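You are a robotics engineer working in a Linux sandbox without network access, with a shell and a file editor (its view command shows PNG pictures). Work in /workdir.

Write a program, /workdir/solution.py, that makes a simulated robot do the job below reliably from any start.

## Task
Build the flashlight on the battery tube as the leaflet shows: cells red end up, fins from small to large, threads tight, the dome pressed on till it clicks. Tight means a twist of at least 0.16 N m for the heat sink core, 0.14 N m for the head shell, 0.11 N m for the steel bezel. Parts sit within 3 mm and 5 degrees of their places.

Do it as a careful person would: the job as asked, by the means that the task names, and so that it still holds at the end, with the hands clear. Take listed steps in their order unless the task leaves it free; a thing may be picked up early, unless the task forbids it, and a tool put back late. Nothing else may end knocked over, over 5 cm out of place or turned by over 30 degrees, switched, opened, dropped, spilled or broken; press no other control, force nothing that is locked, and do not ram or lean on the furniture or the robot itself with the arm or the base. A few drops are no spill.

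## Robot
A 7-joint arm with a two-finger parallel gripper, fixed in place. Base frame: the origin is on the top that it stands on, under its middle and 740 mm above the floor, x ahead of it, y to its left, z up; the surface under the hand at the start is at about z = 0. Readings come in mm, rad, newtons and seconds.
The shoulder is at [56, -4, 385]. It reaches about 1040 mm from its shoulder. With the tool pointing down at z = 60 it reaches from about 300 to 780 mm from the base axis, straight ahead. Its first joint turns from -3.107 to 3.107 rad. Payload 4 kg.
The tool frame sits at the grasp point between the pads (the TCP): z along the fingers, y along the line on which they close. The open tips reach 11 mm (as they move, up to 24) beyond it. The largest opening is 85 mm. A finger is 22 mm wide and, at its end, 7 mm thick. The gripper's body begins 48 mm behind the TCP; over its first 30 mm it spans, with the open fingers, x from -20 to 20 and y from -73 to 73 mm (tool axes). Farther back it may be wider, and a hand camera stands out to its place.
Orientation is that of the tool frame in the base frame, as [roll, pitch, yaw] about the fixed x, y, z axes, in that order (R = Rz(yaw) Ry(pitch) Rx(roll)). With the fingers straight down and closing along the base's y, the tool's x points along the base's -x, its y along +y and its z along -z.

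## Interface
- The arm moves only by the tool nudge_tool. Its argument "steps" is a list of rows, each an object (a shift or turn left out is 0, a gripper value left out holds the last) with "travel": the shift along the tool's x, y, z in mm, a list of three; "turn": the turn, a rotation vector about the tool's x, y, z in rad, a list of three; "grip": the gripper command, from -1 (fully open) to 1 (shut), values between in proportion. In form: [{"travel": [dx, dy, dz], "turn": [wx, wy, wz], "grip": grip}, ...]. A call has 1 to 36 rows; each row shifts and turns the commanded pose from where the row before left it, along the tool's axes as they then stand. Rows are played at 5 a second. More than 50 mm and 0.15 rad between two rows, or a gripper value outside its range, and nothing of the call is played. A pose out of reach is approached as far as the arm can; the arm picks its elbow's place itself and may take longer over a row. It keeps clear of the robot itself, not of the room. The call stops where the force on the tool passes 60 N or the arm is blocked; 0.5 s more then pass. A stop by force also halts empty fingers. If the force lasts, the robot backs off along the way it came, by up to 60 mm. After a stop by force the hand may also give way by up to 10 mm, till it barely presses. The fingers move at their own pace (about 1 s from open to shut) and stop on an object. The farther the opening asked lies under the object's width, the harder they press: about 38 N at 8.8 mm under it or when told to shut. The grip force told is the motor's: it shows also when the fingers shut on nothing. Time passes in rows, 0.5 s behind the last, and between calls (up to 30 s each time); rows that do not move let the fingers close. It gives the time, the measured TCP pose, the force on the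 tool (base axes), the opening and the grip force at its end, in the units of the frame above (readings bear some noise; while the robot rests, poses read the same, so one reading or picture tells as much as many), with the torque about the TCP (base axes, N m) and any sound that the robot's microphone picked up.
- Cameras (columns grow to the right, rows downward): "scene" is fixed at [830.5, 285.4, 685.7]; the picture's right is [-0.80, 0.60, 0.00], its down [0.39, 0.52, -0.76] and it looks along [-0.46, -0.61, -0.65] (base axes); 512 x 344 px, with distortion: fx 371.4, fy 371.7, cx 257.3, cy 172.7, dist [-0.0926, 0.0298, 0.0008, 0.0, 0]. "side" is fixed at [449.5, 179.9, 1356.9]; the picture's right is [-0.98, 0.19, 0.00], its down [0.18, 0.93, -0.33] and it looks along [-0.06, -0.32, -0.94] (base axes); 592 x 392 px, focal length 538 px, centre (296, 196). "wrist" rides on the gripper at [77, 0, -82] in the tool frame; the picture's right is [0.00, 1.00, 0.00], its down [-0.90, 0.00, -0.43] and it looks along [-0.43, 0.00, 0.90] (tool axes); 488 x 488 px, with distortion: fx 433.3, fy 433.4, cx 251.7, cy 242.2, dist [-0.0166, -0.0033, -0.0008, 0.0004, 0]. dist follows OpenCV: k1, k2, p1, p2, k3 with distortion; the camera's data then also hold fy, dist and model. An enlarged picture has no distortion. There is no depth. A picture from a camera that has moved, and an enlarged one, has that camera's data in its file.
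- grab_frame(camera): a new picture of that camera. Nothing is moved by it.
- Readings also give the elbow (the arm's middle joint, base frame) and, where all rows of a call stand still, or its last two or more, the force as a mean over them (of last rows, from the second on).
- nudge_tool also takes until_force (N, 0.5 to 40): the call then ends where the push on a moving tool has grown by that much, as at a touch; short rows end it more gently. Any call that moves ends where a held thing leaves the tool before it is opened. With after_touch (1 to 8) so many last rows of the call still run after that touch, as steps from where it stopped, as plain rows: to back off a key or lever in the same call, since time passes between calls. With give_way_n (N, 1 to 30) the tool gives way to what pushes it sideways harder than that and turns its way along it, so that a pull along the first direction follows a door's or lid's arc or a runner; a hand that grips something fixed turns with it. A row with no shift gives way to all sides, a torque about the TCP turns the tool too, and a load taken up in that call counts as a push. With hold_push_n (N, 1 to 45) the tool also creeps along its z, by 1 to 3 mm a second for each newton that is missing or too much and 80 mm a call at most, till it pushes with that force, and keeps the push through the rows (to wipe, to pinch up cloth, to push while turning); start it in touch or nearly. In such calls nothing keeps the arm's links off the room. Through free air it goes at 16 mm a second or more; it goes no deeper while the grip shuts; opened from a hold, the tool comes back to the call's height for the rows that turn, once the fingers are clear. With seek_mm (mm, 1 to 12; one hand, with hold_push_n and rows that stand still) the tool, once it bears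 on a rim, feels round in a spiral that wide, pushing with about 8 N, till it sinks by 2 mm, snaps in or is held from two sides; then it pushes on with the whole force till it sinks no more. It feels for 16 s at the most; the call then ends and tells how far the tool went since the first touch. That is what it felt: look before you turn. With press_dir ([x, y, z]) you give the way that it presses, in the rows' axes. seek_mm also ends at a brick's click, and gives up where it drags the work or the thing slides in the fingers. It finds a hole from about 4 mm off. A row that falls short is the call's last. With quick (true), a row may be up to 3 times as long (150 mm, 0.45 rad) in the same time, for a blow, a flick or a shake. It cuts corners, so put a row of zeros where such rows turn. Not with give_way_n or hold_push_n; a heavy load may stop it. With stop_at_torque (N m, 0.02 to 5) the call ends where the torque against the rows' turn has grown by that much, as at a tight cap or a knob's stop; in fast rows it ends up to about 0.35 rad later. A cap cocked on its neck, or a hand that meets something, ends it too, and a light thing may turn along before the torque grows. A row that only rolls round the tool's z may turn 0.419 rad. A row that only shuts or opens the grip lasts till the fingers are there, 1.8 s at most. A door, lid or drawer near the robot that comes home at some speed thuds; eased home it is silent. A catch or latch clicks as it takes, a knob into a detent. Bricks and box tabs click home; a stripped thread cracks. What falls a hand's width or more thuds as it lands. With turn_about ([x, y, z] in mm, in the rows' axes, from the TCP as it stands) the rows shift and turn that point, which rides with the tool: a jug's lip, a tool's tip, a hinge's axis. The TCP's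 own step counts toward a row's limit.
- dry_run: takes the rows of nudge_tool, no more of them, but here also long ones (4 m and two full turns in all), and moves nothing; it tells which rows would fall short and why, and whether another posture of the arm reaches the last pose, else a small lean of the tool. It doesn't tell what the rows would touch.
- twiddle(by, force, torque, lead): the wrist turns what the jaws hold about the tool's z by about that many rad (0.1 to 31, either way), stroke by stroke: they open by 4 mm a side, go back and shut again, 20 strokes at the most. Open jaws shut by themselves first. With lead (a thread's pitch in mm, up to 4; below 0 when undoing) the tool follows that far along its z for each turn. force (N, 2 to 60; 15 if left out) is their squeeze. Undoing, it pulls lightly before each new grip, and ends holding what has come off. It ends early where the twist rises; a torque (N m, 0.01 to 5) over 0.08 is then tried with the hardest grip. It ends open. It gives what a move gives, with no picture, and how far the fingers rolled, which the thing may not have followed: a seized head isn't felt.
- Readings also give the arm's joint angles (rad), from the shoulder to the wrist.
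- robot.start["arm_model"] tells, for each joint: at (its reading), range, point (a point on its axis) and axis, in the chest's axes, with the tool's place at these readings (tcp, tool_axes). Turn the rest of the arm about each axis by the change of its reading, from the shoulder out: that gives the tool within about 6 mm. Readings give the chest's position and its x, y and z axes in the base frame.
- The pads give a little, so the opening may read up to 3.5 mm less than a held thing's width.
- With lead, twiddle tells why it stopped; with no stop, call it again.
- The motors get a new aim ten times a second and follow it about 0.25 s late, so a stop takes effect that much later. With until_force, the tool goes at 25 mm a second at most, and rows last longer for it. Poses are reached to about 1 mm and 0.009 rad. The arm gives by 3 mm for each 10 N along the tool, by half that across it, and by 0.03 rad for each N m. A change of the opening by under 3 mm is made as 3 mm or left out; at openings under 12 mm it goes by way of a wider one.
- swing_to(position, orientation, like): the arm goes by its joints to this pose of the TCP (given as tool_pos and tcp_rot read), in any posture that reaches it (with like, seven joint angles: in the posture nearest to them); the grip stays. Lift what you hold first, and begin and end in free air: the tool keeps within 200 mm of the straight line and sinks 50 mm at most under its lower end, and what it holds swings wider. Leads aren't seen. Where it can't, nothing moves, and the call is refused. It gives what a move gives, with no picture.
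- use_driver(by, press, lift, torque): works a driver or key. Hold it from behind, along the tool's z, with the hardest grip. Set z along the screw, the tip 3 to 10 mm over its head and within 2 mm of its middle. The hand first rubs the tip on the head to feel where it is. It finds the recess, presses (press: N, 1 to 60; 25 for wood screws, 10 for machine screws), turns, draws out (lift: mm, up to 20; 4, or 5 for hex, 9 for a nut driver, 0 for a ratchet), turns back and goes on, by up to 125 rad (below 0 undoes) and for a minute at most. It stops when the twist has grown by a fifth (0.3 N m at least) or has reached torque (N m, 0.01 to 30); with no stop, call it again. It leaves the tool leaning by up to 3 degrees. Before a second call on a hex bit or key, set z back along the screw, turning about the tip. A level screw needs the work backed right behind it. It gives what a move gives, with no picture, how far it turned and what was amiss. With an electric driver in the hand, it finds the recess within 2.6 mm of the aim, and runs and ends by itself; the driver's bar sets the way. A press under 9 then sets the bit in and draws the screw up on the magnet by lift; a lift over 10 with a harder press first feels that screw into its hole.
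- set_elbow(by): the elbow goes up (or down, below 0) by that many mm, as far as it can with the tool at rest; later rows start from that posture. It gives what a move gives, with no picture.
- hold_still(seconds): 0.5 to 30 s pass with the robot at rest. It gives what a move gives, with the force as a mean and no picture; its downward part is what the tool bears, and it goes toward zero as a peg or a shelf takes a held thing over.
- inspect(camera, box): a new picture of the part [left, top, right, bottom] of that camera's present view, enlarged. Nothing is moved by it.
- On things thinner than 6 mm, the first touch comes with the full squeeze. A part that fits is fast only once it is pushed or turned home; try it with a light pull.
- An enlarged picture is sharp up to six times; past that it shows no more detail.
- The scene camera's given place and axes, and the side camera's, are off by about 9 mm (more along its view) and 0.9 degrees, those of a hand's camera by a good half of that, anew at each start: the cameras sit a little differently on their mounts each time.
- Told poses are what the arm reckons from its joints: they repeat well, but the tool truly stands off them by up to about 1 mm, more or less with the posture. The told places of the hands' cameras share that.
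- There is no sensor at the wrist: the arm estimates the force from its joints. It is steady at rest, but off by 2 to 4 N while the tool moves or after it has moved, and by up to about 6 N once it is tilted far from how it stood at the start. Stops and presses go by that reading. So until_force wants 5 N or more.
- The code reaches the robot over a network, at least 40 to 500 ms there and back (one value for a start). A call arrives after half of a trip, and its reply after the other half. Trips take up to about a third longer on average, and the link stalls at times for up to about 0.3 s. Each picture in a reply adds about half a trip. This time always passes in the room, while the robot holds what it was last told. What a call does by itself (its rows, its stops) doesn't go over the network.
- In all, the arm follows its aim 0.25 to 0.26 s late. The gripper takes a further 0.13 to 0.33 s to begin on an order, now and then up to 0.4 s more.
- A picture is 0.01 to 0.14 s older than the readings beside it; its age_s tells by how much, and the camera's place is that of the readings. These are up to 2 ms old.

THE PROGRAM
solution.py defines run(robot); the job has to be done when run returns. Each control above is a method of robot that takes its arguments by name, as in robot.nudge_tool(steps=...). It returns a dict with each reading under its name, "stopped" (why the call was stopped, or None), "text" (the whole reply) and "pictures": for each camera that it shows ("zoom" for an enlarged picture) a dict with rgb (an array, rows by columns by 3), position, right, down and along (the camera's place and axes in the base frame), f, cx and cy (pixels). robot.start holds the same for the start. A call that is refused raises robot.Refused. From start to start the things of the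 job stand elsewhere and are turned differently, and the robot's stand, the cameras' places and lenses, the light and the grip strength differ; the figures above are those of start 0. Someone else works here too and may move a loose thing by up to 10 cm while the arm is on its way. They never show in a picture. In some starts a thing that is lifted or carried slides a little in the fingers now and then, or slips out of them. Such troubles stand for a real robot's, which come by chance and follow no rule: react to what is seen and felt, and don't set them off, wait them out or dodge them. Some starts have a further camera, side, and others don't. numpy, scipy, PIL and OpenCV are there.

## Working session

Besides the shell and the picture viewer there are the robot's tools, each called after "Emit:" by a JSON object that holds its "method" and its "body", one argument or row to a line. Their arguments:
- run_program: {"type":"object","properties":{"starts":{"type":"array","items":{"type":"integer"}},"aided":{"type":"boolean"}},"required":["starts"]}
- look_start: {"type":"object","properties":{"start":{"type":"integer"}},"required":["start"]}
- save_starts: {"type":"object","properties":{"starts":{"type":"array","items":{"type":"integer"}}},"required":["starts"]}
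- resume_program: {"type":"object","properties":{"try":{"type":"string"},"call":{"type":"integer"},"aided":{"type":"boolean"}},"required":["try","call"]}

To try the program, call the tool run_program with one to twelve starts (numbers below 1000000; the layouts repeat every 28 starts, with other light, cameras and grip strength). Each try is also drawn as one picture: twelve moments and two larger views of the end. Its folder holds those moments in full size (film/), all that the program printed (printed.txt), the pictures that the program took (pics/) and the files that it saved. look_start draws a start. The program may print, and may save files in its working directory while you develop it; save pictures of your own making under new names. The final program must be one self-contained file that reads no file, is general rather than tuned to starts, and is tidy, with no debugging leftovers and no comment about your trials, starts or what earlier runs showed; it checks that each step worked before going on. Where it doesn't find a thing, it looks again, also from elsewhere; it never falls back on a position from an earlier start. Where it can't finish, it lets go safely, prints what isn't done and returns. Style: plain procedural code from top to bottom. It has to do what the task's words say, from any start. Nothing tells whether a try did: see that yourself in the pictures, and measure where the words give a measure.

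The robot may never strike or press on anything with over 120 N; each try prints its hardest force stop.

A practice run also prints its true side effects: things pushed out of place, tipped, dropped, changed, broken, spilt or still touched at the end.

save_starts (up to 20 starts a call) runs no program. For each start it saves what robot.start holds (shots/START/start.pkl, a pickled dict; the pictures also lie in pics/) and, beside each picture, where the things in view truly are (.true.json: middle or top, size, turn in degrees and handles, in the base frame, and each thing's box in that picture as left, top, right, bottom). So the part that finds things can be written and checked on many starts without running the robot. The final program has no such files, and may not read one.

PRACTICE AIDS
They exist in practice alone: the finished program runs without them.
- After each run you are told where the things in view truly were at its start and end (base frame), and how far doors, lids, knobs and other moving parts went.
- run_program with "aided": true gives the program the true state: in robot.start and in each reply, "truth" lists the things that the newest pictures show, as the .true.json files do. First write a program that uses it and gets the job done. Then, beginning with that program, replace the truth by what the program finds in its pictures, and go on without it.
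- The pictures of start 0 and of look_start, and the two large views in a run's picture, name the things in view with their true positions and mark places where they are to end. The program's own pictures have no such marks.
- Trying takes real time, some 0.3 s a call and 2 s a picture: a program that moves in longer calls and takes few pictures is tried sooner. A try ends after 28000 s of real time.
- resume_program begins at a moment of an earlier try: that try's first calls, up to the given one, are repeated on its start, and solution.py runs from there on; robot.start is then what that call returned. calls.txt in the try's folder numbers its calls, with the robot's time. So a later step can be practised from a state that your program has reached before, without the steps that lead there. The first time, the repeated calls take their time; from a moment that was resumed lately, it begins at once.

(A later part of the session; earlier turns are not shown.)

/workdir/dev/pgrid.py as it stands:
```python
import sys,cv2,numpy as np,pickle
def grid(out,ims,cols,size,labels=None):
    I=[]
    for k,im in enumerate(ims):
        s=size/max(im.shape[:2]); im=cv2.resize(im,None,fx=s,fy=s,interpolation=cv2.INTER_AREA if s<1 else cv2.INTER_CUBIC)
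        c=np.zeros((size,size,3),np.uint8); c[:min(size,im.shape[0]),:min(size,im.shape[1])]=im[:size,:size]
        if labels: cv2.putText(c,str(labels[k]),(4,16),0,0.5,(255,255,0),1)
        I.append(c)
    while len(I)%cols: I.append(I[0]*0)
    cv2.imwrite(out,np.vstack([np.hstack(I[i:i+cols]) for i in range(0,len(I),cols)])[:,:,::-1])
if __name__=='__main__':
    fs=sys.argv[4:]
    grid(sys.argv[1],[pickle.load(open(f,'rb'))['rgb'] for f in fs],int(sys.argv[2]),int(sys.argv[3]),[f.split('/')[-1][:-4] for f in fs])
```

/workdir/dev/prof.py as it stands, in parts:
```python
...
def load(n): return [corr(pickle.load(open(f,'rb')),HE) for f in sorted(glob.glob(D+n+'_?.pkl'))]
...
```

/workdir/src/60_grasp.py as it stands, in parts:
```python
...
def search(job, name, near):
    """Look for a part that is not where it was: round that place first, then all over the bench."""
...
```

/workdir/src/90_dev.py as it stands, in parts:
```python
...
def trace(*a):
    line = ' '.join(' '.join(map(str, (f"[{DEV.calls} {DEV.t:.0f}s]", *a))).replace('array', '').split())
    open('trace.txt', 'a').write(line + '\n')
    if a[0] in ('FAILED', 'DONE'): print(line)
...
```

```bash
cd /workdir && cat src/45_room.py src/50_bench.py src/52_find.py
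```

```text
# ---------------------------------------------------------------- keeping clear of things

def box_points(x, y, z, pitch):
    """Points on the faces of a box and of its mirror image across the plane y = 0."""
    ticks = [np.linspace(low, high, int((high - low) / pitch) + 2) for low, high in (x, y, z)]
    points = np.stack(np.meshgrid(*ticks), -1).reshape(-1, 3)
    points = points[(np.isclose(points, points.min(0)) | np.isclose(points, points.max(0))).any(1)]
    return np.vstack([points, points * [1, -1, 1]])


def finger_points(opening, pitch=4):
    half, tip = opening / 2, tip_reach(opening)
    return np.vstack([box_points((-11, 11), (half, half + 7), (tip - 10, tip), pitch),
                      box_points((-11, 11), (half, half + 14), (tip - 42, tip - 10), 2 * pitch)])


def hand_points(opening):
    half, tip = opening / 2, tip_reach(opening)
    return np.vstack([box_points((-16, 16), (half, half + 32), (tip - 62, tip - 42), 14),
                      box_points((-20, 20), (0, 73), (-100, -48), 16),
                      box_points((65, 102), (0, 15), (-105, -64), 16),
                      box_points((35, 80), (0, 48), (-170, -105), 25),
                      box_points((-55, 45), (0, 45), (-355, -85), 30)])


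def height_over(job, heights, points):
    """How far each point is above a height map of the bench."""
    cells = np.clip(on_sheet(job.ground, points).round().astype(int), 0, np.array(job.ground.size) - 1)
    return points[..., 2] - heights[cells[..., 1], cells[..., 0]]


def headroom(job, poses, floor=-np.inf):
    """The least room under the hand and what it holds in these poses; gives up once it is under floor."""
    points = np.vstack([finger_points(job.opening, 12), hand_points(job.opening)])
    if job.held:
        points = np.vstack([points, hull_points(job.held.shape, job.held.in_hand)])
    least = np.inf
    for pos, rot in poses:
        least = min(least, height_over(job, job.skyline, pos + points @ rot.T).min())
        if least < floor:
            break
    return least


def map_bench(job, views):
    """Height maps of the bench: floor has the mats, the plate and the leaflet, clutter all that stands out, bulk its large areas."""
    def votes(images, z):
        hits = sum(flatten(view, image * (1 - finger_mask(view)), job.ground, z) for view, image in zip(views, images))
        return hits, sum(flatten(view, np.float32(1 - finger_mask(view)), job.ground, z) for view in views)

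    mats = [paint_map(view, "mat") for view in views]
    hits, seen = votes(mats, MAT_TOP)
    mask = cv2.morphologyEx(np.uint8(hits > 0.5 * seen + 0.1), cv2.MORPH_OPEN, np.ones((3, 3)))
    job.floor = np.zeros(mask.shape, np.float32)
    for rim in cv2.findContours(mask, cv2.RETR_EXTERNAL, cv2.CHAIN_APPROX_SIMPLE)[0]:
        if cv2.contourArea(rim) * job.ground.grain ** 2 > 15000:
            cv2.fillConvexPoly(job.floor, cv2.boxPoints(cv2.minAreaRect(rim)).round().astype(np.int32), MAT_TOP)
    raise_to(job, job.floor, job.tube + SCREWS * [1.19, 1.21, 1] @ about_z(job.plate_yaw).T)
    raise_to(job, job.floor, job.tube + ring(39, 24, 24))

    hits, seen = votes([np.maximum(mat, paint_map(view, "wood")) ** 3 for view, mat in zip(views, mats)], 4)
    covered = cv2.morphologyEx(np.uint8(hits <= 0.5 * seen), cv2.MORPH_CLOSE, np.ones((3, 3)))
    job.bulk = cv2.morphologyEx(covered, cv2.MORPH_OPEN, np.ones((60, 60))) * 999.0
    job.clutter = cv2.morphologyEx(covered, cv2.MORPH_OPEN, np.ones((4, 4))) * np.float32(22)
    back = job.ground.size[1] // 2 - 30
    leaning = np.cumsum(job.bulk[back::-1] > 0, 0) * LEAFLET_SLOPE * job.ground.grain
    job.floor[back::-1] = np.maximum(job.floor[back::-1], np.minimum(leaning, 320))
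    raise_to(job, job.clutter, job.tube + ring(70, 0, 16), erase=True)


def raise_to(job, heights, points, margin=0, erase=False):
    """Raise a height map to the top of these points all over their outline; or clear it there."""
    outline = cv2.convexHull(on_sheet(job.ground, points).round().astype(np.int32))
    mask = cv2.fillConvexPoly(np.zeros(heights.shape, np.uint8), outline, 1)
    if margin:
        cv2.polylines(mask, [outline], True, 1, int(2 * margin / job.ground.grain))
    heights[mask > 0] = 0 if erase else np.maximum(heights[mask > 0], points[:, 2].max())


def widened(job, heights, margin):
    size = 2 * int(margin / job.ground.grain) + 1
    return cv2.dilate(heights, cv2.getStructuringElement(cv2.MORPH_ELLIPSE, (size, size)))


def known_heights(job, without=None):
    """The floor with the walls, the emptied stands and all the known parts but one."""
    heights = np.maximum(job.floor, job.walls)
    for points in job.stands:
        raise_to(job, heights, points)
    for item in job.loose + job.built:
        if item is not without and item is not job.held:
            raise_to(job, heights, hull_points(item.shape, item.pose))
    return heights


def update_skyline(job):
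    heights = np.maximum(known_heights(job), np.maximum(job.clutter, 75 * (job.clutter > 0)))
    job.skyline = widened(job, heights, 16)


# ---------------------------------------------------------------- the bench and the tube

def find_mats(views):
    """Middle and heading of the work place: along the two blue mats, with its +y toward the robot."""
    raster = sheet(np.zeros(2), 0, (1100, 1100), 5)
    blue = np.zeros(raster.size[::-1], np.uint8)
    for view in views:
        r, g, b = np.moveaxis(view.rgb.astype(float) + 1, -1, 0)
        blue |= flatten(view, ((b > 1.3 * r) & (g > 1.2 * r) & (b > 60) & (b < 1.5 * g)).astype(np.uint8), raster, MAT_TOP)
    blue = cv2.morphologyEx(blue, cv2.MORPH_CLOSE, np.ones((5, 5)))
    boxes = [cv2.minAreaRect(rim) for rim in cv2.findContours(blue, cv2.RETR_EXTERNAL, cv2.CHAIN_APPROX_SIMPLE)[0]]
    boxes = [box for box in boxes if 100 < min(box[1]) * raster.grain < 330]
    middles = [off_sheet(raster, box[0]) for box in sorted(boxes, key=lambda box: -min(box[1]))]
    for a, b in ((a, b) for i, a in enumerate(middles) for b in middles[:i]):
        if 300 < np.linalg.norm(a - b) < 560:
            along = b - a if a[0] * b[1] > a[1] * b[0] else a - b
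            return np.append((a + b) / 2, 0), np.arctan2(along[1], along[0])
    return None


def find_work_place(job):
    """Find the mats with the fixed cameras, or else with a sweep of the wrist camera."""
    views = [as_view(job.robot.start["pictures"]["scene"])]
    place = find_mats(views)
    if place is None:
        heading = np.arctan2(job.pos[1], job.pos[0])
        spots = [about_z(heading + swing_by) @ [reach, 0, 0] for swing_by in (-0.8, -0.4, 0, 0.4, 0.8) for reach in (400, 650)]
        place = find_mats(list(filter(None, (look_from_above(job, spot, 560) for spot in spots))))
    if place is None:
        raise RuntimeError("the work place was not found")
    lay_out(job, *place)


def lay_out(job, middle, heading):
    """Set the bench's frame, with the walls, the robot's base and a cautious guess at how high things stand."""
    job.middle, job.heading = middle, heading
    job.ground = sheet(middle, heading, (720, 420), 2)
    along, forward = np.meshgrid(np.linspace(-720, 720, job.ground.size[0]), np.linspace(-420, 420, job.ground.size[1]))
    job.walls = np.float32(999 * ((forward < BACK_WALL) | (along < SIDE_WALL)))
    for points in (PEDESTAL, SHOULDER + ring(60, 60, 16), POST + ring(50, 999, 16)):
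        raise_to(job, job.walls, points)
    job.skyline = np.maximum(np.clip((-80 - forward) * LEAFLET_SLOPE, 100, 300), job.walls)


def bench_point(job, along, forward, z=0.0):
    return job.middle + about_z(job.heading) @ [along, forward, z]


def find_screws(view, centre, yaws, reach):
    """The base plate near centre: its middle, its yaw and the pixels of the screws that show."""
    raster = sheet(centre, 0, (reach + 70, reach + 70), 0.4)
    grey = flatten(view, view.rgb.astype(np.float32).mean(-1), raster, SCREWS[0, 2])
    radii = np.hypot(*np.mgrid[-14:15, -14:15]) * raster.grain
    head = np.interp(radii, [0, 1.6, 2.2, 3.7, 4.2, 4.8], [0.1, 0.1, 1, 1, 0.55, 0.7]).astype(np.float32)
    match = np.pad(cv2.matchTemplate(grey, head, cv2.TM_CCOEFF_NORMED), 14)
    loose = np.maximum(cv2.dilate(match, np.ones((9, 9))), 0.3)
    span, best = int(reach / raster.grain), (0, None, None)
    for yaw in yaws:
        cells = on_sheet(raster, centre + SCREWS @ about_z(yaw).T).round().astype(int)
        total = sum(loose[y - span:y + span + 1, x - span:x + span + 1] for x, y in cells)
        _, score, _, place = cv2.minMaxLoc(cv2.GaussianBlur(total, (0, 0), 1.5))
        best = max(best, (score, yaw, cells + place - span), key=lambda entry: entry[0])
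    _, yaw, cells = best
    pixels = {}
    for index, (x, y) in enumerate(cells):
        _, score, _, place = cv2.minMaxLoc(match[y - 6:y + 7, x - 6:x + 7])
        x, y = x - 6 + place[0], y - 6 + place[1]
        if score > 0.6:
            fine = [(c - a) / (2 * (2 * b - a - c) + 1e-6) for a, b, c in (match[y, x - 1:x + 2], match[y - 1:y + 2, x])]
            pixels[index] = project(view, np.append(off_sheet(raster, np.add((x, y), np.clip(fine, -1, 1))), SCREWS[0, 2]))
    return np.append(off_sheet(raster, cells.mean(0)), 0), yaw, pixels


def find_plate(job):
    for along, forward in ((0, 58), (0, 20), (-70, 70), (70, 70), (0, 130), (0, -40)):
        spot = bench_point(job, along, forward)
        view = look_from_above(job, spot, 430, 290)
        if view:
            centre, yaw, pixels = find_screws(view, spot, job.heading + np.arange(-1.57, 1.57, 0.03), 80)
            if len(pixels) == 4 or len(pixels) == 3 and forward != 58:
                return centre, yaw, view, pixels
    raise RuntimeError("the battery tube was not found")


def calibrate(job):
    """Find the tube and the error of the camera's mount together, from the plate's screws.

    The hand rolls at two heights over the tube and looks once from either side. The arm stands a little
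    off its readings in each posture, so each has an offset of its own, counted from the lowest one.
    """
    centre, yaw, view, pixels = find_plate(job)
    sightings, offsets = [(4, view, pixels)], np.zeros(12)
    outward = about_z(np.arctan2(centre[1], centre[0] - SHOULDER[0]) + np.pi)
    stations = ([(1, (0, 0, 280), spin) for spin in (2.2, 0.75, -0.75, -2.2)]
                + [(0, (0, 0, 128), spin) for spin in (-2.2, -0.75, 0.75, 2.2)]
                + [(2, (0, 120, 260), 1.2), (3, (0, -120, 260), 0.6)])

    def misses(x):
        screws = SCREWS @ about_z(x[8]).T + [x[6], x[7], 0]
        errors = [x[:6] / [30, 30, 30, 0.1, 0.1, 0.1], x[9:] * 0.6]
        for posture, view, pixels in sightings:
            view.eye, view.axes = remount(view.told, x)
            view.eye = view.eye + np.r_[0, 0, 0, x[9:]].reshape(-1, 3)[posture] - shared
            errors += [project(view, screws[index]) - pixel for index, pixel in pixels.items()]
        return np.concatenate(errors)

    for twist in (0, 0.4, -0.4):
        for posture, place, spin in stations:
            if travel(job, centre + outward @ place, outward @ about_z(spin + twist) @ DOWNWARD):
                view = look(job, centre + 10 * UP, 165)
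                pixels = find_screws(view, centre, yaw + np.arange(-0.045, 0.05, 0.015), 16)[2]
                if len(pixels) >= 2:
                    sightings.append((posture, view, pixels))
        shared = eye_offset(job)
        fit = least_squares(misses, np.r_[job.mount_error, centre[:2], yaw, offsets], x_scale="jac", loss="soft_l1")
        fit = least_squares(misses, fit.x, x_scale="jac", loss="cauchy", f_scale=0.6)
        job.mount_error, centre, yaw, offsets = fit.x[:6], np.append(fit.x[6:8], 0), fit.x[8], fit.x[9:]
        trace("calibrate", fit.x, len(sightings), len(fit.fun), np.median(np.abs(fit.fun[18:])), np.abs(fit.fun[18:]).max())
        if len(sightings) >= 8 and np.median(np.abs(fit.fun[18:])) < 0.8:
            job.tube, job.plate_yaw = centre, yaw
            return
    raise RuntimeError("the camera could not be calibrated on the base plate")


def find_pockets(job):
    """The middles of the three cell pockets, from the gold pads at the bottom of the tube."""
    floor = job.tube + POCKET_FLOOR * UP
    for distance in (300, 360, 420):
        view = look_from_above(job, floor, distance, 70)
        if view:
            pads = np.concatenate([ring(r, 0, 120) for r in (9, 11.5, 14)])
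            column, row = np.clip(project(view, floor + pads).round().astype(int), 0, len(view.rgb) - 1).T
            gold = np.clip(view.rgb[row, column] @ np.array([1, 0, -1]) - 20, 0, 30) / 30
            wave = np.mean(gold * np.exp(3j * np.arctan2(pads[:, 1], pads[:, 0])))
            trace("pockets", abs(wave), np.angle(wave) / 3, job.plate_yaw)
            if abs(wave) > 0.1:
                return [floor + about_z((np.angle(wave) + 2 * np.pi * k) / 3) @ [POCKET_RADIUS, 0, 0] for k in range(3)]
    raise RuntimeError("the cell pockets were not seen")


def colour_cast(views):
    """How the camera tints the wood of the bench."""
    red, green, blue = np.log(np.concatenate([view.rgb[:300:4, ::4].reshape(-1, 3) for view in views]) + 6.0).T
    chroma = np.stack([red - green, blue - green], 1)[green > 4.6]
    return np.median(chroma[chroma[:, 0] - chroma[:, 1] > 0.17], 0) - np.mean(PAINTS["wood"], 0)[:2]


def survey(job):
    """Overlapping pictures of the whole work place from above."""
    spots = [(along, 170) for along in range(-360, 361, 180)] + [(along, -70) for along in range(360, -361, -180)]
    views = list(filter(None, (look_from_above(job, bench_point(job, *spot), 470) for spot in spots)))
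    job.balance[:] = colour_cast(views)
    return views


# ---------------------------------------------------------------- finding the parts

def overhead(view, size=520):
    """The picture as if the camera had looked straight down, at 0.8 pixels to the mm on the bench."""
    if "overhead" not in view.maps:
        axes, focal = np.diag([1.0, -1.0, -1.0]), 0.8 * view.eye[2]
        middle = 0.8 * (ray_to_level(view, np.array(view.rgb.shape[:2]) * [0.5, 0.45], 0) - view.eye) @ axes
        lens = np.array([[focal, 0, size / 2 - middle[0]], [0, focal, size / 2 - middle[1]], [0, 0, 1]])
        warp = view.lens @ view.axes.T @ axes @ np.linalg.inv(lens)
        flags = cv2.INTER_LINEAR | cv2.WARP_INVERSE_MAP
        view.maps["overhead"] = SimpleNamespace(
            rgb=cv2.warpPerspective(view.rgb, warp, (size, size), flags=flags, borderMode=cv2.BORDER_REFLECT),
            valid=cv2.warpPerspective(1 - finger_mask(view), warp, (size, size), flags=flags),
            eye=view.eye, axes=axes, lens=lens, balance=view.balance, maps={})
    return view.maps["overhead"]


def lowest_point(shape, pose):
    return pose[0][2] + (np.maximum(shape.corners[:, 1], 0) * pose[1][2] - shape.corners[:, 0] * np.hypot(*pose[1][:2])).min()


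def middle_of(shape, pose):
    return pose[0] + pose[1] * shape.height / 2


def resting(shape, axis, level):
    """The pose of a part that has this axis, its middle over the origin and its lowest point at this level."""
    origin = -axis * shape.height / 2
    return origin + UP * (level - lowest_point(shape, (origin, axis))), axis


def settled(item, pose, views, finest):
    """A nearly upright pose made to stand exactly on the bench, a mat or the part's stand, if the pictures agree."""
    best = fit_pose(item.shape, pose, views, [1, 1, 0, 0, 0, 0], finest=finest)
    bar = 0.85 * best.edges
    for level in {0, MAT_TOP, STANDS.get(item.name, 0)}:
        if pose[1][2] > 0.98 and -5 < pose[0][2] - level < 3.5:
            fit = fit_pose(item.shape, (middle_of(item.shape, pose) * [1, 1, 0] + level * UP, UP), views, [2, 2, 0, 0, 0, 0], finest=finest)
            if fit.edges > bar:
                best, bar = fit, fit.edges
    return best.pose


def likely_places(shape, poses, view, count):
    """The best matches in one picture for a part that rests as in one of these poses: (merit, pose)."""
    flat, half = overhead(view), 46
    step, band = (1, 5) if abs(poses[0][1][2]) > 0.7 else (2, 30)
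    field = edge_map(flat, 1.1 * step)
    layers = {paint: cv2.GaussianBlur(paint_map(flat, paint), (0, 0), step) for paint in set(shape.paints)}
    layers = {name: (image * flat.valid)[::step, ::step] for name, image in dict(layers, x=field[..., 0], y=field[..., 1]).items()}
    probe = SimpleNamespace(rgb=np.zeros((2 * half + 1,) * 2), eye=view.eye * UP, axes=flat.axes, lens=flat.lens.copy(), tool=None)
    probe.lens[:2, 2] = half

    def matched(layer, places, weights):
        kernel = np.zeros((2 * half // step + 1,) * 2, np.float32)
        np.add.at(kernel, tuple((project(probe, places) / step).round().astype(int).T[::-1]), weights)
        return cv2.filter2D(layers[layer], -1, kernel, borderType=cv2.BORDER_CONSTANT)

    for pose in poses:
        points, tangents = contour(probe, shape, pose, ())
        faces = pose[0] + shape.faces @ frame_of(pose[1]).T
        level = np.percentile(points[:, 2], 60, method="nearest")
        near = np.abs(points[:, 2] - level) < band
        seen = in_sight(probe, faces, [(shape, pose)]) & (np.abs(faces[:, 2] - level) < 2 * band)
        normal = 2 * np.arctan2(tangents[near, 0], tangents[near, 1])
        merit = (matched("x", points[near], np.cos(normal)) + matched("y", points[near], np.sin(normal))) / near.sum()
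        paints = sorted(set(shape.paints[seen]))
        for paint in paints:
            chosen = seen & (shape.paints == paint)
            merit += matched(paint, faces[chosen], 0.6 / chosen.sum() / len(paints))
        rows, columns = np.nonzero((merit == cv2.dilate(merit, np.ones((15 // step,) * 2))) & (merit > 0.25))
        for i in np.argsort(-merit[rows, columns])[:count]:
            spot = ray_to_level(flat, (columns[i] * step, rows[i] * step), level)
            yield merit[rows[i], columns[i]], (pose[0] + spot * [1, 1, 0], pose[1])


def views_of(views, point, count=4):
    """The pictures that show a point best."""
    showing = [view for view in views if in_sight(view, point + ring(10, 0, 4), ()).all()]
    return sorted(showing, key=lambda view: np.linalg.norm(view.eye - point))[:count]


def bare_around(view, shape, pose):
    """How much of a narrow band round the part shows the bare bench or a mat."""
    outline = cv2.convexHull(project(view, hull_points(shape, pose)).astype(np.float32))[:, 0]
    spokes = outline - outline.mean(0)
    band = outline + spokes / np.linalg.norm(spokes, axis=1, keepdims=True) * 4 * pixels_per_mm(view, pose[0])
    window = tuple(np.clip(band, 0, len(view.rgb) - 1).round().astype(int).T[::-1])
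    return np.maximum(paint_map(view, "wood", window), paint_map(view, "mat", window)).mean()


def candidates(job, name, shape, axes, views, count, region):
    """Fitted guesses for one kind of part, with their merits, away from the things that are known."""
    poses = [resting(shape, axis, STANDS.get(name, 3)) for axis in axes]
    guesses = [guess for view in views for guess in likely_places(shape, poses, view, 2 * count)]
    tried, found = [], []
    for _, pose in sorted(guesses, key=lambda guess: -guess[0]):
        middle = middle_of(shape, pose)
        if (not region(middle) or height_over(job, job.bulk, middle) < 0 or crowded(shape, pose, job.loose + job.built[:1])
                or any(np.linalg.norm(middle - other) < 12 and axis @ pose[1] > 0.7 for other, axis in tried)
                or sum(kind == name and np.linalg.norm(middle - other) < 20 for kind, other in job.mistaken) > 1):
            continue
        showing = views_of(views, middle)
        if not showing:
            continue
        tried.append((middle, pose[1]))
        rise, lean = (5, 0.15) if len(showing) > 1 else (1.5, 0.03)
        fit = fit_pose(shape, pose, showing, [3, 3, rise, lean, lean, 0.15], finest=0.9)
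        in_holder = name == "cell" and pose[1][2] > 0.7
        bare = 0.6 if in_holder else np.mean([bare_around(view, shape, fit.pose) for view in showing])
        astray = min(abs(lowest_point(shape, fit.pose) - level) for level in (2, STANDS.get(name, 2)))
        merit = fit.edges * min(0.15 + fit.paint, 0.8) * min(0.2 + bare, 0.9) * np.interp(astray, [7, 25], [1, 0.4])
        found.append(SimpleNamespace(name=name, shape=shape, pose=fit.pose, views=showing, misses=[], merit=merit, scores=(fit.edges, fit.paint, bare)))
        if len(tried) >= count:
            break
    return found


def take_stock(job, views, names, region=lambda point: True, fallen=False):
    """Find these parts in the pictures and add them to the job's list; the most telling kinds come first."""
    for group in SEARCH_ORDER:
        found = []
        for name in (name for name in group if name in names):
            may_lie = name in ("cell", "core") or fallen and SHAPES[name].height > 20
            lying = [about_z(heading) @ unit([1, 0, -0.17 * (name == "core")]) for heading in np.arange(16) * np.pi / 8]
            shapes = [SHAPES[name]] * (name != "lens" or fallen) + [SHAPES["lens on stand"]] * (name == "lens")
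            for shape in shapes:
                for axes in [[UP], lying] if may_lie else [[UP]]:
                    found += candidates(job, name, shape, axes, views, names.count(name) + 4 + len(axes) // 4, region)
        names = list(names)
        for item in sorted(found, key=lambda item: -item.merit):
            if item.name in names and item.merit > 0.11 and not crowded(item.shape, item.pose, job.loose):
                names.remove(item.name)
                item.pose = settled(item, item.pose, item.views, 0.9)
                job.loose.append(item)
                raise_to(job, job.clutter, hull_points(item.shape, item.pose), 8, erase=True)
    forget_maps(views)
    return names


def crowded(shape, pose, others):
    """Whether a part in this pose would run into one of the others."""
    spine = pose[0] + np.outer([0.2, 0.5, 0.8], pose[1] * shape.height)
    for other in others:
        line = other.pose[0] + np.outer([0.2, 0.5, 0.8], other.pose[1] * other.shape.height)
        if np.linalg.norm((spine[:, None] - line)[..., :2], axis=-1).min() < 0.55 * (shape.radius + other.shape.radius):
            return True
    return False
```

```bash
cd /workdir && ls shots | head -3; python3 - <<'E'
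import json,glob
f=sorted(glob.glob('shots/0/pics/*wrist*.true.json'))[0]
d=json.load(open(f)); print(json.dumps(d)[:900])
E
ls exp; cat dev/tr.sh dev/sum.sh dev/ed.py; grep -h "lowered\|in hand spacer\|lined up spacer" runs/036_start{3,6,9}/trace.txt | grep spacer | cut -c1-140 | head -50
```

```text
0
1
10
{"time_s": 0.0, "things": [{"name": "yellow cell", "centre": [406.0, -414.0, 38.0], "size": [18.0, 18.0, 65.0], "yaw": -177.0, "tilt": 0, "foot_top_z": [5.0, 70.0], "box": [172, 135, 205, 177]}, {"name": "yellow cell", "centre": [358.0, -417.0, 38.0], "size": [18.0, 18.0, 65.0], "yaw": -137.0, "tilt": 0, "foot_top_z": [5.0, 70.0], "box": [162, 71, 199, 108]}, {"name": "yellow cell", "centre": [270.0, -89.0, 33.0], "size": [18.0, 18.0, 65.0], "yaw": -133.0, "tilt": 0, "foot_top_z": [0.0, 65.0]}, {"name": "driver board", "centre": [635.0, -105.0, 7.0], "size": [41.0, 41.0, 14.0], "yaw": 36.0, "tilt": 0, "foot_top_z": [0.0, 14.0], "box": [473, 336, 507, 367]}, {"name": "dimmer ring", "centre": [444.0, -323.0, 9.0], "size": [52.0, 52.0, 10.0], "yaw": -33.0, "tilt": 9, "foot_top_z": [-1.0, 19.0], "box": [273, 157, 333, 217]}, {"name": "spacer ring", "centre": [669.0, -257.0, 17.0], "size": [4
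dome.py
elbow.py
g2.py
g3.py
gasket.py
ring.py
undo.py
#!/bin/bash
# tr.sh RUN FROM TO [width]: trace lines between call numbers
awk -v a=$2 -v b=$3 '{n=substr($1,2)+0} n>=a && n<=b' /workdir/runs/$1/trace.txt | sed 's/stopped in row \([0-9]*\): the force on the tool changed.*got/TOUCH \1/; s/; the commanded pose is now the measured one//; s/ (the readings are from after the stop)//; s/(\[/[/g; s/\])/]/g' | grep -v "nudge_tool None \[\]" | cut -c1-${4:-150}
#!/bin/bash
# sum.sh RUNPREFIX: the unusual lines of each trace
for d in /workdir/runs/$1_start*; do echo "== $(basename $d)"; grep -v "checkpoint\|\] measure .* 0\.[6-9][0-9]* [01]\.[0-9]* [0-4]\.[0-9]$\|\] grasp\|\] closed\|\] in hand.* 0\.[6-9][0-9]* [01]\.[0-9]*$\|\] lined up\|\] lowered\|\] seat.* 0\.[6-9][0-9]* [01]\.[0-9]*$\|twiddle\|\] pockets\|\] calibrate\|\] posture\|\] press\|! nudge_tool None \[\]\|heard: snap" $d/trace.txt | cut -c1-${2:-190}; done
def ed(name,*pairs):
    import glob
    p=glob.glob(f'/workdir/src/{name}*.py')[0]; s=open(p).read()
    for a,b in zip(pairs[::2],pairs[1::2]):
        assert s.count(a)==1,(name,s.count(a),a[:70]); s=s.replace(a,b)
    open(p,'w').write(s)
def fn(name,func,text):
    import glob,re
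    p=glob.glob(f'/workdir/src/{name}*.py')[0]; s=open(p).read()
    a=s.index(f'def {func}('); m=re.search(r'\n\n\n(def |# |[A-Z])',s[a:]); b=a+m.start() if m else len(s.rstrip('\n'))
    s=s[:a]+text.strip('\n')+s[b:] if text.strip() else s[:a-3]+s[b:]
    open(p,'w').write(s)
[267 505s] in hand spacer [-0.42 0.07 0.36] [ 0.01 0. -1. ] 0.79 0.72
[272 510s] lined up spacer [ 0.35 -0.29 5.94] [ 0.01 -0. 1. ]
[273 515s] lowered spacer True [1.27 0.01 2.04] 2.0388827042433917
[309 569s] in hand spacer [-0.33 0.06 0.09] [ 0.01 0. -1. ] 0.78 0.7
[310 570s] lined up spacer [-0.05 -0.43 9.8 ] [0. 0. 1.]
[311 577s] lowered spacer True [ 0.53 -0.62 0.9 ] 0.9027111916609982
[343 624s] in hand spacer [-0.3 0.06 0.4 ] [ 0.01 0. -1. ] 0.8 0.71
[348 628s] lined up spacer [ 0.86 -0.02 6.2 ] [0. 0. 1.]
[349 632s] lowered spacer True [ 0.56 -0.62 18. ] 17.99589073716976
[237 454s] in hand spacer [-0.19 0.14 -0.25] [ 0.13 0. -0.99] 0.83 0.68
[238 455s] lined up spacer [ 0.19 -0.24 9.63] [-0. -0.01 1. ]
[239 459s] lowered spacer True [ 0.29 -0.14 45.53] 45.52642626568374
[245 481s] in hand spacer [ 0.42 -0.03 -0.75] [ 0.22 0. -0.98] 0.5 0.56
[245 481s] in hand spacer [-0.5 0.04 -0.71] [ 0.43 -0.01 -0.9 ] 0.85 0.63
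[252 495s] in hand spacer [-0.1 -0.01 0.1 ] [ 0.43 -0.01 -0.9 ] 0.87 0.53
[273 529s] in hand spacer [-0.15 0.14 -0.2 ] [ 0.01 0. -1. ] 0.77 0.65
[278 534s] lined up spacer [-0.33 -0.28 5.6 ] [-0. -0. 1.]
[279 537s] lowered spacer True [-0.03 -0.68 41.7 ] 41.70158336149771
[312 584s] in hand spacer [-0.27 0.16 -0.04] [ 0.01 -0. -1. ] 0.77 0.65
[313 585s] lined up spacer [-0.2 0.17 10.04] [0. 0. 1.]
[314 591s] lowered spacer True [-0.1 0.07 1.94] 1.9364858733025017
[352 645s] in hand spacer [ 0.11 0.17 -0.12] [ 0.01 -0. -1. ] 0.77 0.61
[357 650s] lined up spacer [-0.15 1. 5.72] [-0. -0. 1.]
[358 654s] lowered spacer False [0.03 0.04 0.22] 0.22348702754911187
[246 490s] in hand spacer [-0.08 -0.01 -0.01] [ 0.01 0. -1. ] 0.79 0.73
[248 492s] lined up spacer [ 0.37 -0.02 9.21] [0. 0. 1.]
[249 496s] lowered spacer True [ 0.08 0.2 43.71] 43.71274123411095
[286 552s] in hand spacer [ 0.25 -0.03 -0.37] [ 0.01 0. -1. ] 0.78 0.73
[291 557s] lined up spacer [-0.77 -0.29 5.47] [ 0.01 -0. 1. ]
[292 562s] lowered spacer True [-0.08 0.01 2.87] 2.865246495195123
[324 612s] in hand spacer [-0.18 -0.02 0.08] [ 0.01 0. -1. ] 0.79 0.71
[325 614s] lined up spacer [-0.26 0.19 10.42] [ 0. -0. 1.]
[326 620s] lowered spacer True [0.04 0.09 1.32] 1.3187006328940072
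```

```bash
cd /workdir && cat > dev/st.py <<'E'
import sys,glob,re,collections,numpy as np
runs=[d for p in sys.argv[1:] for d in glob.glob(f'runs/{p}_start*')]
S=collections.defaultdict(list); H=collections.defaultdict(list); L=collections.defaultdict(list)
for d in runs:
    last=None
    for l in open(d+'/trace.txt'):
        m=re.match(r'\[.*?\] seat ([a-z ]+) \[(.*?)\] \[(.*?)\] (\S+) (\S+)',l)
        if m: S[m[1]].append((float(m[4]),float(m[5]),float(m[2].split()[2])))
        m=re.match(r'\[.*?\] lowered ([a-z ]+?) (True|False) \[(.*?)\] (\S+)',l)
        if m: L[m[1]].append(round(float(m[4]))); last=m[1]
        m=re.match(r'\[.*?\] sought \[(.*?)\] (\S+)',l)
        if m: H[last].append((L[last][-1],round(float(m[2]))))
for n in L:
    a=np.array(S[n]); print(n, 'n',len(L[n]),'early',[x for x in L[n] if x>3],'sought',H[n]); print('     edges',np.percentile(a[:,0],[0,10,25,50]).round(2),'paint',np.percentile(a[:,1],[0,10,50]).round(2),'dz',np.percentile(a[:,2],[0,10,50,90,100]).round(1))
E
dev/py dev/st.py 033 036
```

```text
cell n 50 early [] sought []
     edges [0.56 0.59 0.65 0.69] paint [0.28 0.34 0.5 ] dz [-1.2 -0.8 -0.2  0.5  1. ]
board n 16 early [] sought []
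     edges [0.81 0.81 0.82 0.83] paint [0.81 0.83 0.89] dz [-1.1 -1.  -0.8 -0.6 -0.4]
core n 16 early [] sought []
     edges [0.68 0.69 0.7  0.7 ] paint [0.37 0.42 0.5 ] dz [-0.8 -0.4  0.1  0.5  0.8]
dimmer n 16 early [46] sought []
     edges [0.65 0.66 0.68 0.68] paint [0.71 0.72 0.75] dz [0.4 0.4 0.7 1.  1.3]
spacer n 56 early [45, 29, 16, 15, 17, 17, 37, 36, 41, 45, 19, 16, 44, 42, 32, 32, 33, 28, 18, 46, 42, 16, 45, 45, 41] sought [(45, 0), (29, 0), (16, 14), (15, 15), (17, 14), (17, 0), (37, 0), (36, 0), (41, 41), (45, 0), (19, 1), (32, 27), (32, 23), (33, 4), (46, 40), (45, 40), (45, 2)]
     edges [0.23 0.73 0.8  0.82] paint [0.09 0.6  0.66] dz [-2.2 -0.2  0.2  0.7 40.8]
small fin n 16 early [] sought []
     edges [0.79 0.79 0.8  0.81] paint [0.95 0.97 1.  ] dz [0.6 0.7 1.1 1.3 1.5]
medium fin n 15 early [] sought []
     edges [0.75 0.76 0.78 0.79] paint [0.92 0.94 0.97] dz [0.3 0.5 0.8 1.  1.1]
large fin n 14 early [] sought []
     edges [0.72 0.73 0.74 0.77] paint [0.85 0.97 0.98] dz [0.4 0.5 0.8 1.  1. ]
pill n 14 early [] sought [(3, 0)]
     edges [0.84 0.84 0.84 0.86] paint [0.84 0.92 0.94] dz [0.1 0.4 0.7 1.1 1.2]
centring ring n 14 early [] sought []
     edges [0.74 0.77 0.77 0.79] paint [0.85 0.9  0.93] dz [-0.7 -0.5 -0.2  0.5  0.7]
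shell n 13 early [] sought []
     edges [0.58 0.61 0.63 0.64] paint [0.74 0.74 0.79] dz [-0.1 -0.   0.2  0.4  0.4]
reflector n 13 early [] sought []
     edges [0.69 0.69 0.72 0.73] paint [0.69 0.69 0.73] dz [-0.7 -0.5 -0.1  0.2  0.4]
gasket n 12 early [] sought []
     edges [0.77 0.79 0.8  0.82] paint [0.98 0.98 0.99] dz [0.4 1.1 1.7 2.1 2.1]
lens n 12 early [] sought [(2, 0)]
     edges [0.76 0.8  0.81 0.84] paint [0.76 0.8  0.84] dz [-0.3 -0.1  1.4  2.9  3. ]
bezel n 11 early [] sought []
     edges [0.74 0.75 0.75 0.77] paint [1. 1. 1.] dz [0.1 0.4 0.5 0.6 1. ]
dome n 11 early [] sought []
     edges [0.6  0.71 0.74 0.78] paint [0.79 0.81 0.86] dz [1.3 1.3 1.6 1.8 2. ]
```

```bash
cd /workdir && grep -n "checkpoint 14" runs/036_start7/trace.txt; awk '/checkpoint 14/{f=1} f' runs/036_start7/trace.txt | cut -c1-170 | head -12; cat dev/d.py | head -60; ls runs/036_start7 | grep -v fit_ | tr '\n' ' '
```

```text
148:[429 809s] ---- checkpoint 14 shell cpu 35
[429 809s] ---- checkpoint 14 shell cpu 35
[435 819s] measure shell 0.75 0.11 1.2
[435 819s] measure shell 0.75 0.11 1.2
[435 819s] search shell [ 60.74 -483.92 19.1 ]
[446 833s] measure shell 0.76 0.13 0.9
[446 833s] measure shell 0.76 0.13 1.0
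[446 833s] search shell [ 60.3 -484.05 19.1 ]
[455 858s] fell short -512 [ 194.6 -454.4 357.4] [ 204.98 -441.41 308.45] [-1.39 0.82 -0.08 0.9 -0.07 1.91 -0.26] [-1.34 0.97 0. 0.83 -0.15 2. -0.23]
[456 860s] ! nudge_tool stopped in row 1: the arm was blocked (forearm on something outside); the commanded pose is now the measured one [] [1.9, 2.3, -0.1]
[457 862s] fell short -610 [ 196.8 -437.2 349.8] [ 205.04 -448.99 307.5 ] [-1.39 0.83 -0.08 0.93 -0.09 1.93 -0.26] [-1.35 1. 0. 0.78 -0.15 2.03 -0.24]
[458 863s] fell short -515 [ 196.6 -435.8 349.8] [ 204.98 -441.41 308.45] [-1.38 0.83 -0.08 0.94 -0.09 1.93 -0.26] [-1.34 0.97 0. 0.83 -0.15 2. -0.23]
[459 865s] ! nudge_tool stopped in row 1: the arm was blocked (forearm on something outside); the commanded pose is now the measured one [] [-0.1, 2.8, 1.3]
import sys,glob,pickle,time,json; sys.path.insert(0,'/workdir/dev'); sys.path.insert(0,'/workdir')
from solution import *
import solution as S
from pgrid import grid
HE=np.array([2.81,1.33,-11.7,*np.radians([-0.055,-0.019,-0.073])])
def old(n,d='runs/011_start12/',he=HE):
    out=[]
    for f in sorted(glob.glob('/workdir/'+d+n+'_?.pkl')):
        v=as_view(pickle.load(open(f,'rb'))); rot=v.told[1]@CAMERA_AXES.T; v.tool=(v.told[0]-rot@[77,0,-82.],rot); v.opening=85
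        v.eye,v.axes=remount(v.told,he); v.balance=np.zeros(2); out.append(v)
    return out
def overlay(v,shape,pose,solids=(),size=400,span=None,col=(255,0,255)):
    c=project(v,pose[0]+pose[1]*shape.height/2); half=(span or 2.5*np.hypot(shape.radius,shape.height/2))/2*pixels_per_mm(v,pose[0])
    k=size/(2*half); M=np.array([[k,0,size/2-k*c[0]],[0,k,size/2-k*c[1]]])
    im=cv2.warpAffine(v.rgb,M,(size,size),flags=cv2.INTER_CUBIC)
    p,_=contour(v,shape,pose,solids)
    for u in (project(v,p)@M[:,:2].T+M[:,2] if col else []): cv2.circle(im,(int(u[0]*16),int(u[1]*16)),14,col,-1,cv2.LINE_AA,4)
    return im
def tilt(a): return np.degrees(angle_between(a,UP))
def ld(f): return pickle.load(open(f,'rb'))
NAMES={'yellow cell':'cell','driver board':'board','dimmer ring':'dimmer','spacer ring':'spacer','small copper fin':'small fin','medium copper fin':'medium fin','large copper fin':'large fin','led pill':'pill','centring ring':'centring ring','reflector':'reflector','glow gasket':'gasket','domed lens':'lens','heat sink core':'core'}
def truth(s):
    out={}
    for f in glob.glob(f'/workdir/shots/{s%28}/pics/*.true.json'):
        T=json.load(open(f)); T=T if isinstance(T,list) else T.get('things',T)
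        for t in T:
            if t.get('name') in NAMES: out[(NAMES[t['name']],tuple(t.get('middle') or t.get('centre') or t.get('center') or t.get('pos')))]=t
    return out
def surveys():
    return {int(f.split('start')[1].split('/')[0]):f for f in sorted(glob.glob('/workdir/runs/*/survey.pkl')) if f>'/workdir/runs/012'}
def lsurvey(f):
    job,V,pads=ld(f)
    for v in V: v.maps={}
    job.balance[:]=colour_cast(V); job.ground=sheet(job.middle,job.heading,(720,420),2)
    return job,V,pads
def state(run,k):
    import zlib
    t,c,st=pickle.loads(zlib.decompress(open(f'/workdir/runs/{run}/state_{k:02d}.bin','rb').read())); job=SimpleNamespace(**st)
    for i in job.loose+job.built: i.shape=SHAPES[i.shape]
    return job
calls.txt film film.png log.txt pics printed.txt solution.py state_00.bin state_01.bin state_02.bin state_03.bin state_04.bin state_05.bin state_06.bin state_07.bin state_08.bin state_09.bin state_10.bin state_11.bin state_12.bin state_13.bin state_14.bin survey_502.pkl survey_529.pkl survey_555.pkl survey_581.pkl survey_608.pkl survey_632.pkl survey_658.pkl survey_685.pkl survey_710.pkl survey_74.pkl trace.txt 
```

```bash
cd /workdir && dev/py dev/fits.py -s380 036_start7 435 446 + 036_start16 $(ls runs/036_start16 | grep fit_ | sed 's/fit_0*//; s/.pkl//' | sed -n '4p;6p;9p;14p') ; dev/tr.sh 036_start16 75 150 150 | head -40
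```

```text
[86 132s] pockets 0.29698654532325486 -1.0429020082622542 0.0019450283263918616
[86 132s] stock [('cell', 0.17)] 20
[86 132s] ---- checkpoint 0 cell cpu 22
[90 138s] measure cell 0.82 0.7 2.2
[90 138s] grasp cell ([ 344.23, -430.57, 6. ], [0., 0., 1.]) [ 0.18 3.14 0. 36.4 ] None
[94 145s] closed 18.4 18.4 [-1.03 0.27 -0.42]
[99 151s] in hand cell [-0.41 -0.83 0.75] [ 0. 0.01 -1. ] 0.69 0.75
[104 155s] lined up cell [-0.37 -0.71 6.25] [-0. 0. 1.]
[105 162s] lowered cell False [-0.67 -0.91 13.45] -2.0467357070355234
[108 164s] seat cell [0.31 0.75 0.97] [-0.02 -0.01 1. ] 0.69 0.65
[108 164s] ---- checkpoint 1 cell cpu 23
[111 167s] measure cell 0.87 0.9 1.4
[111 167s] grasp cell ([ 426.06, -359.56, 0. ], [0., 0., 1.]) [ 0.01 3.14 0. 36.4 ] None
[115 174s] closed 18.4 18.4 [0.04 0.06 0.28]
[119 179s] in hand cell [0.26 0.63 0.15] [-0.01 -0.01 -1. ] 0.71 0.78
[123 184s] lined up cell [ 0.02 -0.24 7.34] [0. 0. 1.]
[124 190s] lowered cell False [ 0.32 0.46 14.34] -1.1573866761581684
[127 193s] seat cell [ 0.49 0.67 -0.14] [ 0. -0.01 1. ] 0.62 0.44
[127 193s] ---- checkpoint 2 cell cpu 24
[130 196s] measure cell 0.86 0.93 1.0
[130 196s] grasp cell ([ 436.14, -173.4 , 0. ], [0., 0., 1.]) [ 0.01 3.14 0. 36.4 ] None
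[134 202s] closed 18.0 18.4 [-0.14 -0.5 0.08]
[136 206s] ! nudge_tool stopped in row 4: the held thing left the tool [] [-0.2, 0.6, 1.4]
[136 206s] fell short 35 [ 407. -248.9 216.2] [ 388.99 -273.03 248.5 ] [-0.65 0.52 -0.04 1.85 0.02 0.77 -0.07] [-0.69 0.46 0. 1.81 -0. 0.87 -0.09]
[137 208s] search cell [ 407. -248.9 216.2]
[145 217s] measure cell 0.81 0.86 1.7
[145 217s] grasp cell ([ 457.12, -208.01, 9.35], [ 0.25, -0.97, 0.01]) [41.64 3.14 1.36 26.4 ] (0.6, 2.8)
[147 221s] missed TOUCH 9 [ 1.15 -0.21 14.93]
```

View /workdir/dev/a.png

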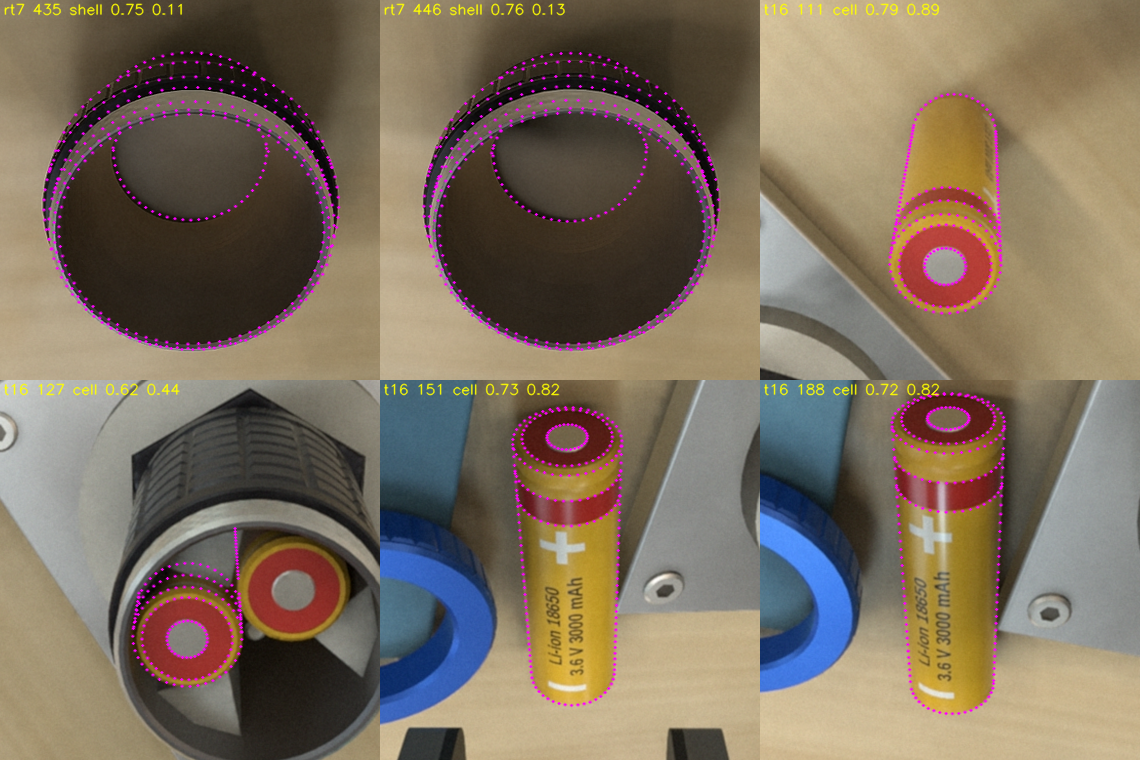

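```bash
cd /workdir && cat > dev/slips.py <<'E'
import sys,glob,re
for d in sorted(x for p in sys.argv[1:] for x in glob.glob(f'runs/{p}_start*')):
    try: L=open(d+'/trace.txt').read().splitlines()
    except Exception: continue
    name=None; out=[]
    for i,l in enumerate(L):
        m=re.search(r'checkpoint \d+ ([a-z ]+) cpu',l)
        if m: name=m[1]
        if 'left the tool' in l:
            nxt=[x for x in L[i+1:i+40] if re.search(r'\] (grasp|search|FAILED|----|seat)',x)][:3]
            z=[re.search(r'(\S+)\]$',x.replace(' ]',']'))[1] for x in nxt if 'search' in x and x.endswith(']')][:1]
            g=[re.search(r'\((\[.*?\]), (\[.*?\])\) \[ ?(\S+)',x) for x in nxt if 'grasp' in x][:1]
            out.append(f"{name} z={z} "+(f"{g[0][1].split(',')[2].strip(' ]')} az={g[0][2].split(',')[2].strip(' ]')} cost={g[0][3]}" if g and g[0] else '?'))
    print(d[5:], L[-1].split('] ')[1][:6] if '] ' in L[-1] else '', out)
E
dev/py dev/slips.py 02? 03[0-6] | grep -v "\[\]$" | sed "s/\\\\//g; s/[\"']//g" | cut -c1-330
```

```text
020_start14 3 [-1. [None z=[] ?, None z=[] ?, None z=[] ?, None z=[] ?]
021_start14 2.0 0. [None z=[] ?, None z=[] ?, None z=[] ?]
022_start14 1 [-0. [None z=[] ?, None z=[] ?, None z=[] ?, None z=[] ?, None z=[] ?, None z=[] ?]
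024_start14 0.0 31 [None z=[] ?, None z=[] ?]
033_start1 FAILED [cell z=[131.4] ?, cell z=[206.6] ?, board z=[85.9] ?, core z=[120.1] ?, core z=[119.3] ?]
033_start10 DONE [gasket z=[9.9] ?, gasket z=[9.9] ?, gasket z=[9.9] ?, gasket z=[9.9] ?]
033_start17 FAILED [spacer z=[164.9] ?]
033_start2 DONE [board z=[166.6] ?, dimmer z=[110.8] ?, large fin z=[85.6] ?]
033_start20 FAILED [core z=[113.6] ?, medium fin z=[210.] ?]
033_start5 DONE [spacer z=[] ?, spacer z=[] ?]
033_start8 DONE [cell z=[135.4] ?]
035_start5 RESULT [cell z=[] ?, cell z=[] ?]
036_start11 DONE [cell z=[50.5] ?]
036_start12 FAILED [spacer z=[] ?, spacer z=[] ?, spacer z=[] ?, spacer z=[] ?]
036_start13 DONE [cell z=[218.9] ?, cell z=[137.1] ?, small fin z=[182.] ?, small fin z=[73.9] ?, gasket z=[17.82] ?, gasket z=[17.82] ?, gasket z=[188.4] ?, gasket z=[188.4] ?, gasket z=[188.4] ?, gasket z=[60.8] ?]
036_start16 FAILED [cell z=[216.2] ?]
036_start3 DONE [gasket z=[] ?, gasket z=[] ?]
036_start7 FAILED [cell z=[137.5] ?, spacer z=[84.7] ?]
036_start9 DONE [gasket z=[312.8] ?]
```

```bash
cd /workdir && cat > dev/v.py <<'E'
import sys,glob,re,collections,numpy as np
C=collections.defaultdict(list)
for d in glob.glob('runs/036_start*')+glob.glob('runs/033_start*'):
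    for l in open(d+'/trace.txt'):
        m=re.match(r'\[.*?\] closed (\S+) (\S+)',l)
        if m: C[float(m[2])].append(round(float(m[1])-float(m[2]),1))
for k in sorted(C): print(k,len(C[k]),np.percentile(C[k],[0,10,50,90,100]).round(1))
E
dev/py dev/v.py; python3 -c "
import json,glob
d=json.load(open(glob.glob('/workdir/shots/4/pics/*scene*.true.json')[0]))
for t in d['things']: print(t['name'],t['centre'],t['size'],t['tilt'],[k for k in t if k not in ('name','centre','size','yaw','tilt','foot_top_z','box')])
" | cut -c1-110 | awk '!s[$1 $2 $3]++'
```

```text
7.7 21 [-7.3 -6.3 -1.8 -0.3  0. ]
16.0 14 [-0.9 -0.7 -0.4 -0.   0.1]
18.4 63 [-0.5 -0.4 -0.1  0.1  0.1]
19.2 20 [-9.5 -0.1 -0.1  0.   0. ]
26.0 17 [-8.8 -0.5 -0.4  0.   0.1]
34.0 35 [-8.5 -0.5 -0.3  0.   0.1]
44.0 68 [-11.2  -8.5  -0.6  -0.1   0.1]
46.8 18 [-1.7 -1.2 -0.4  0.   0.1]
47.2 19 [-10.1  -0.4  -0.1   0.    0.1]
47.8 16 [-0.7 -0.6 -0.2  0.2  0.3]
48.0 12 [-0.8 -0.8 -0.5  0.1  0.1]
51.6 19 [-1.3 -1.2 -0.1  0.3  0.5]
52.2 16 [-1.4 -0.8 -0.   0.2  0.3]
52.4 22 [-0.6 -0.5 -0.4  0.   0.2]
57.4 16 [-8.6 -1.  -0.4 -0.1  0. ]
57.8 15 [-1.9 -1.9 -0.5 -0.1  0.2]
59.2 16 [-1.2 -1.  -0.4  0.   0.1]
yellow cell [448.0, -347.0, 38.0] [18.0, 18.0, 65.0] 0 []
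yellow cell [364.0, -401.0, 19.0] [18.0, 18.0, 65.0] 70 []
yellow cell [147.0, -466.0, 33.0] [18.0, 18.0, 65.0] 0 []
driver board [527.0, -183.0, 13.0] [41.0, 41.0, 14.0] 0 []
dimmer ring [589.0, -103.0, 5.0] [52.0, 52.0, 10.0] 0 []
spacer ring [699.0, -201.0, 17.0] [44.0, 44.0, 5.0] 0 []
small copper fin [615.0, -283.0, 18.0] [47.0, 47.0, 8.0] 0 []
medium copper fin [615.0, -365.0, 18.0] [52.0, 52.0, 8.0] 0 []
large copper fin [615.0, -201.0, 18.0] [58.0, 58.0, 8.0] 0 []
led pill [127.0, -342.0, 13.0] [26.0, 26.0, 14.0] 0 []
centring ring [269.0, -283.0, 17.0] [16.0, 15.0, 5.0] 0 []
reflector [289.0, -203.0, 22.0] [48.0, 48.0, 32.0] 0 []
glow gasket [185.0, -283.0, 15.0] [52.0, 52.0, 8.0] 0 []
domed lens [185.0, -201.0, 19.0] [47.0, 47.0, 11.0] 0 []
```

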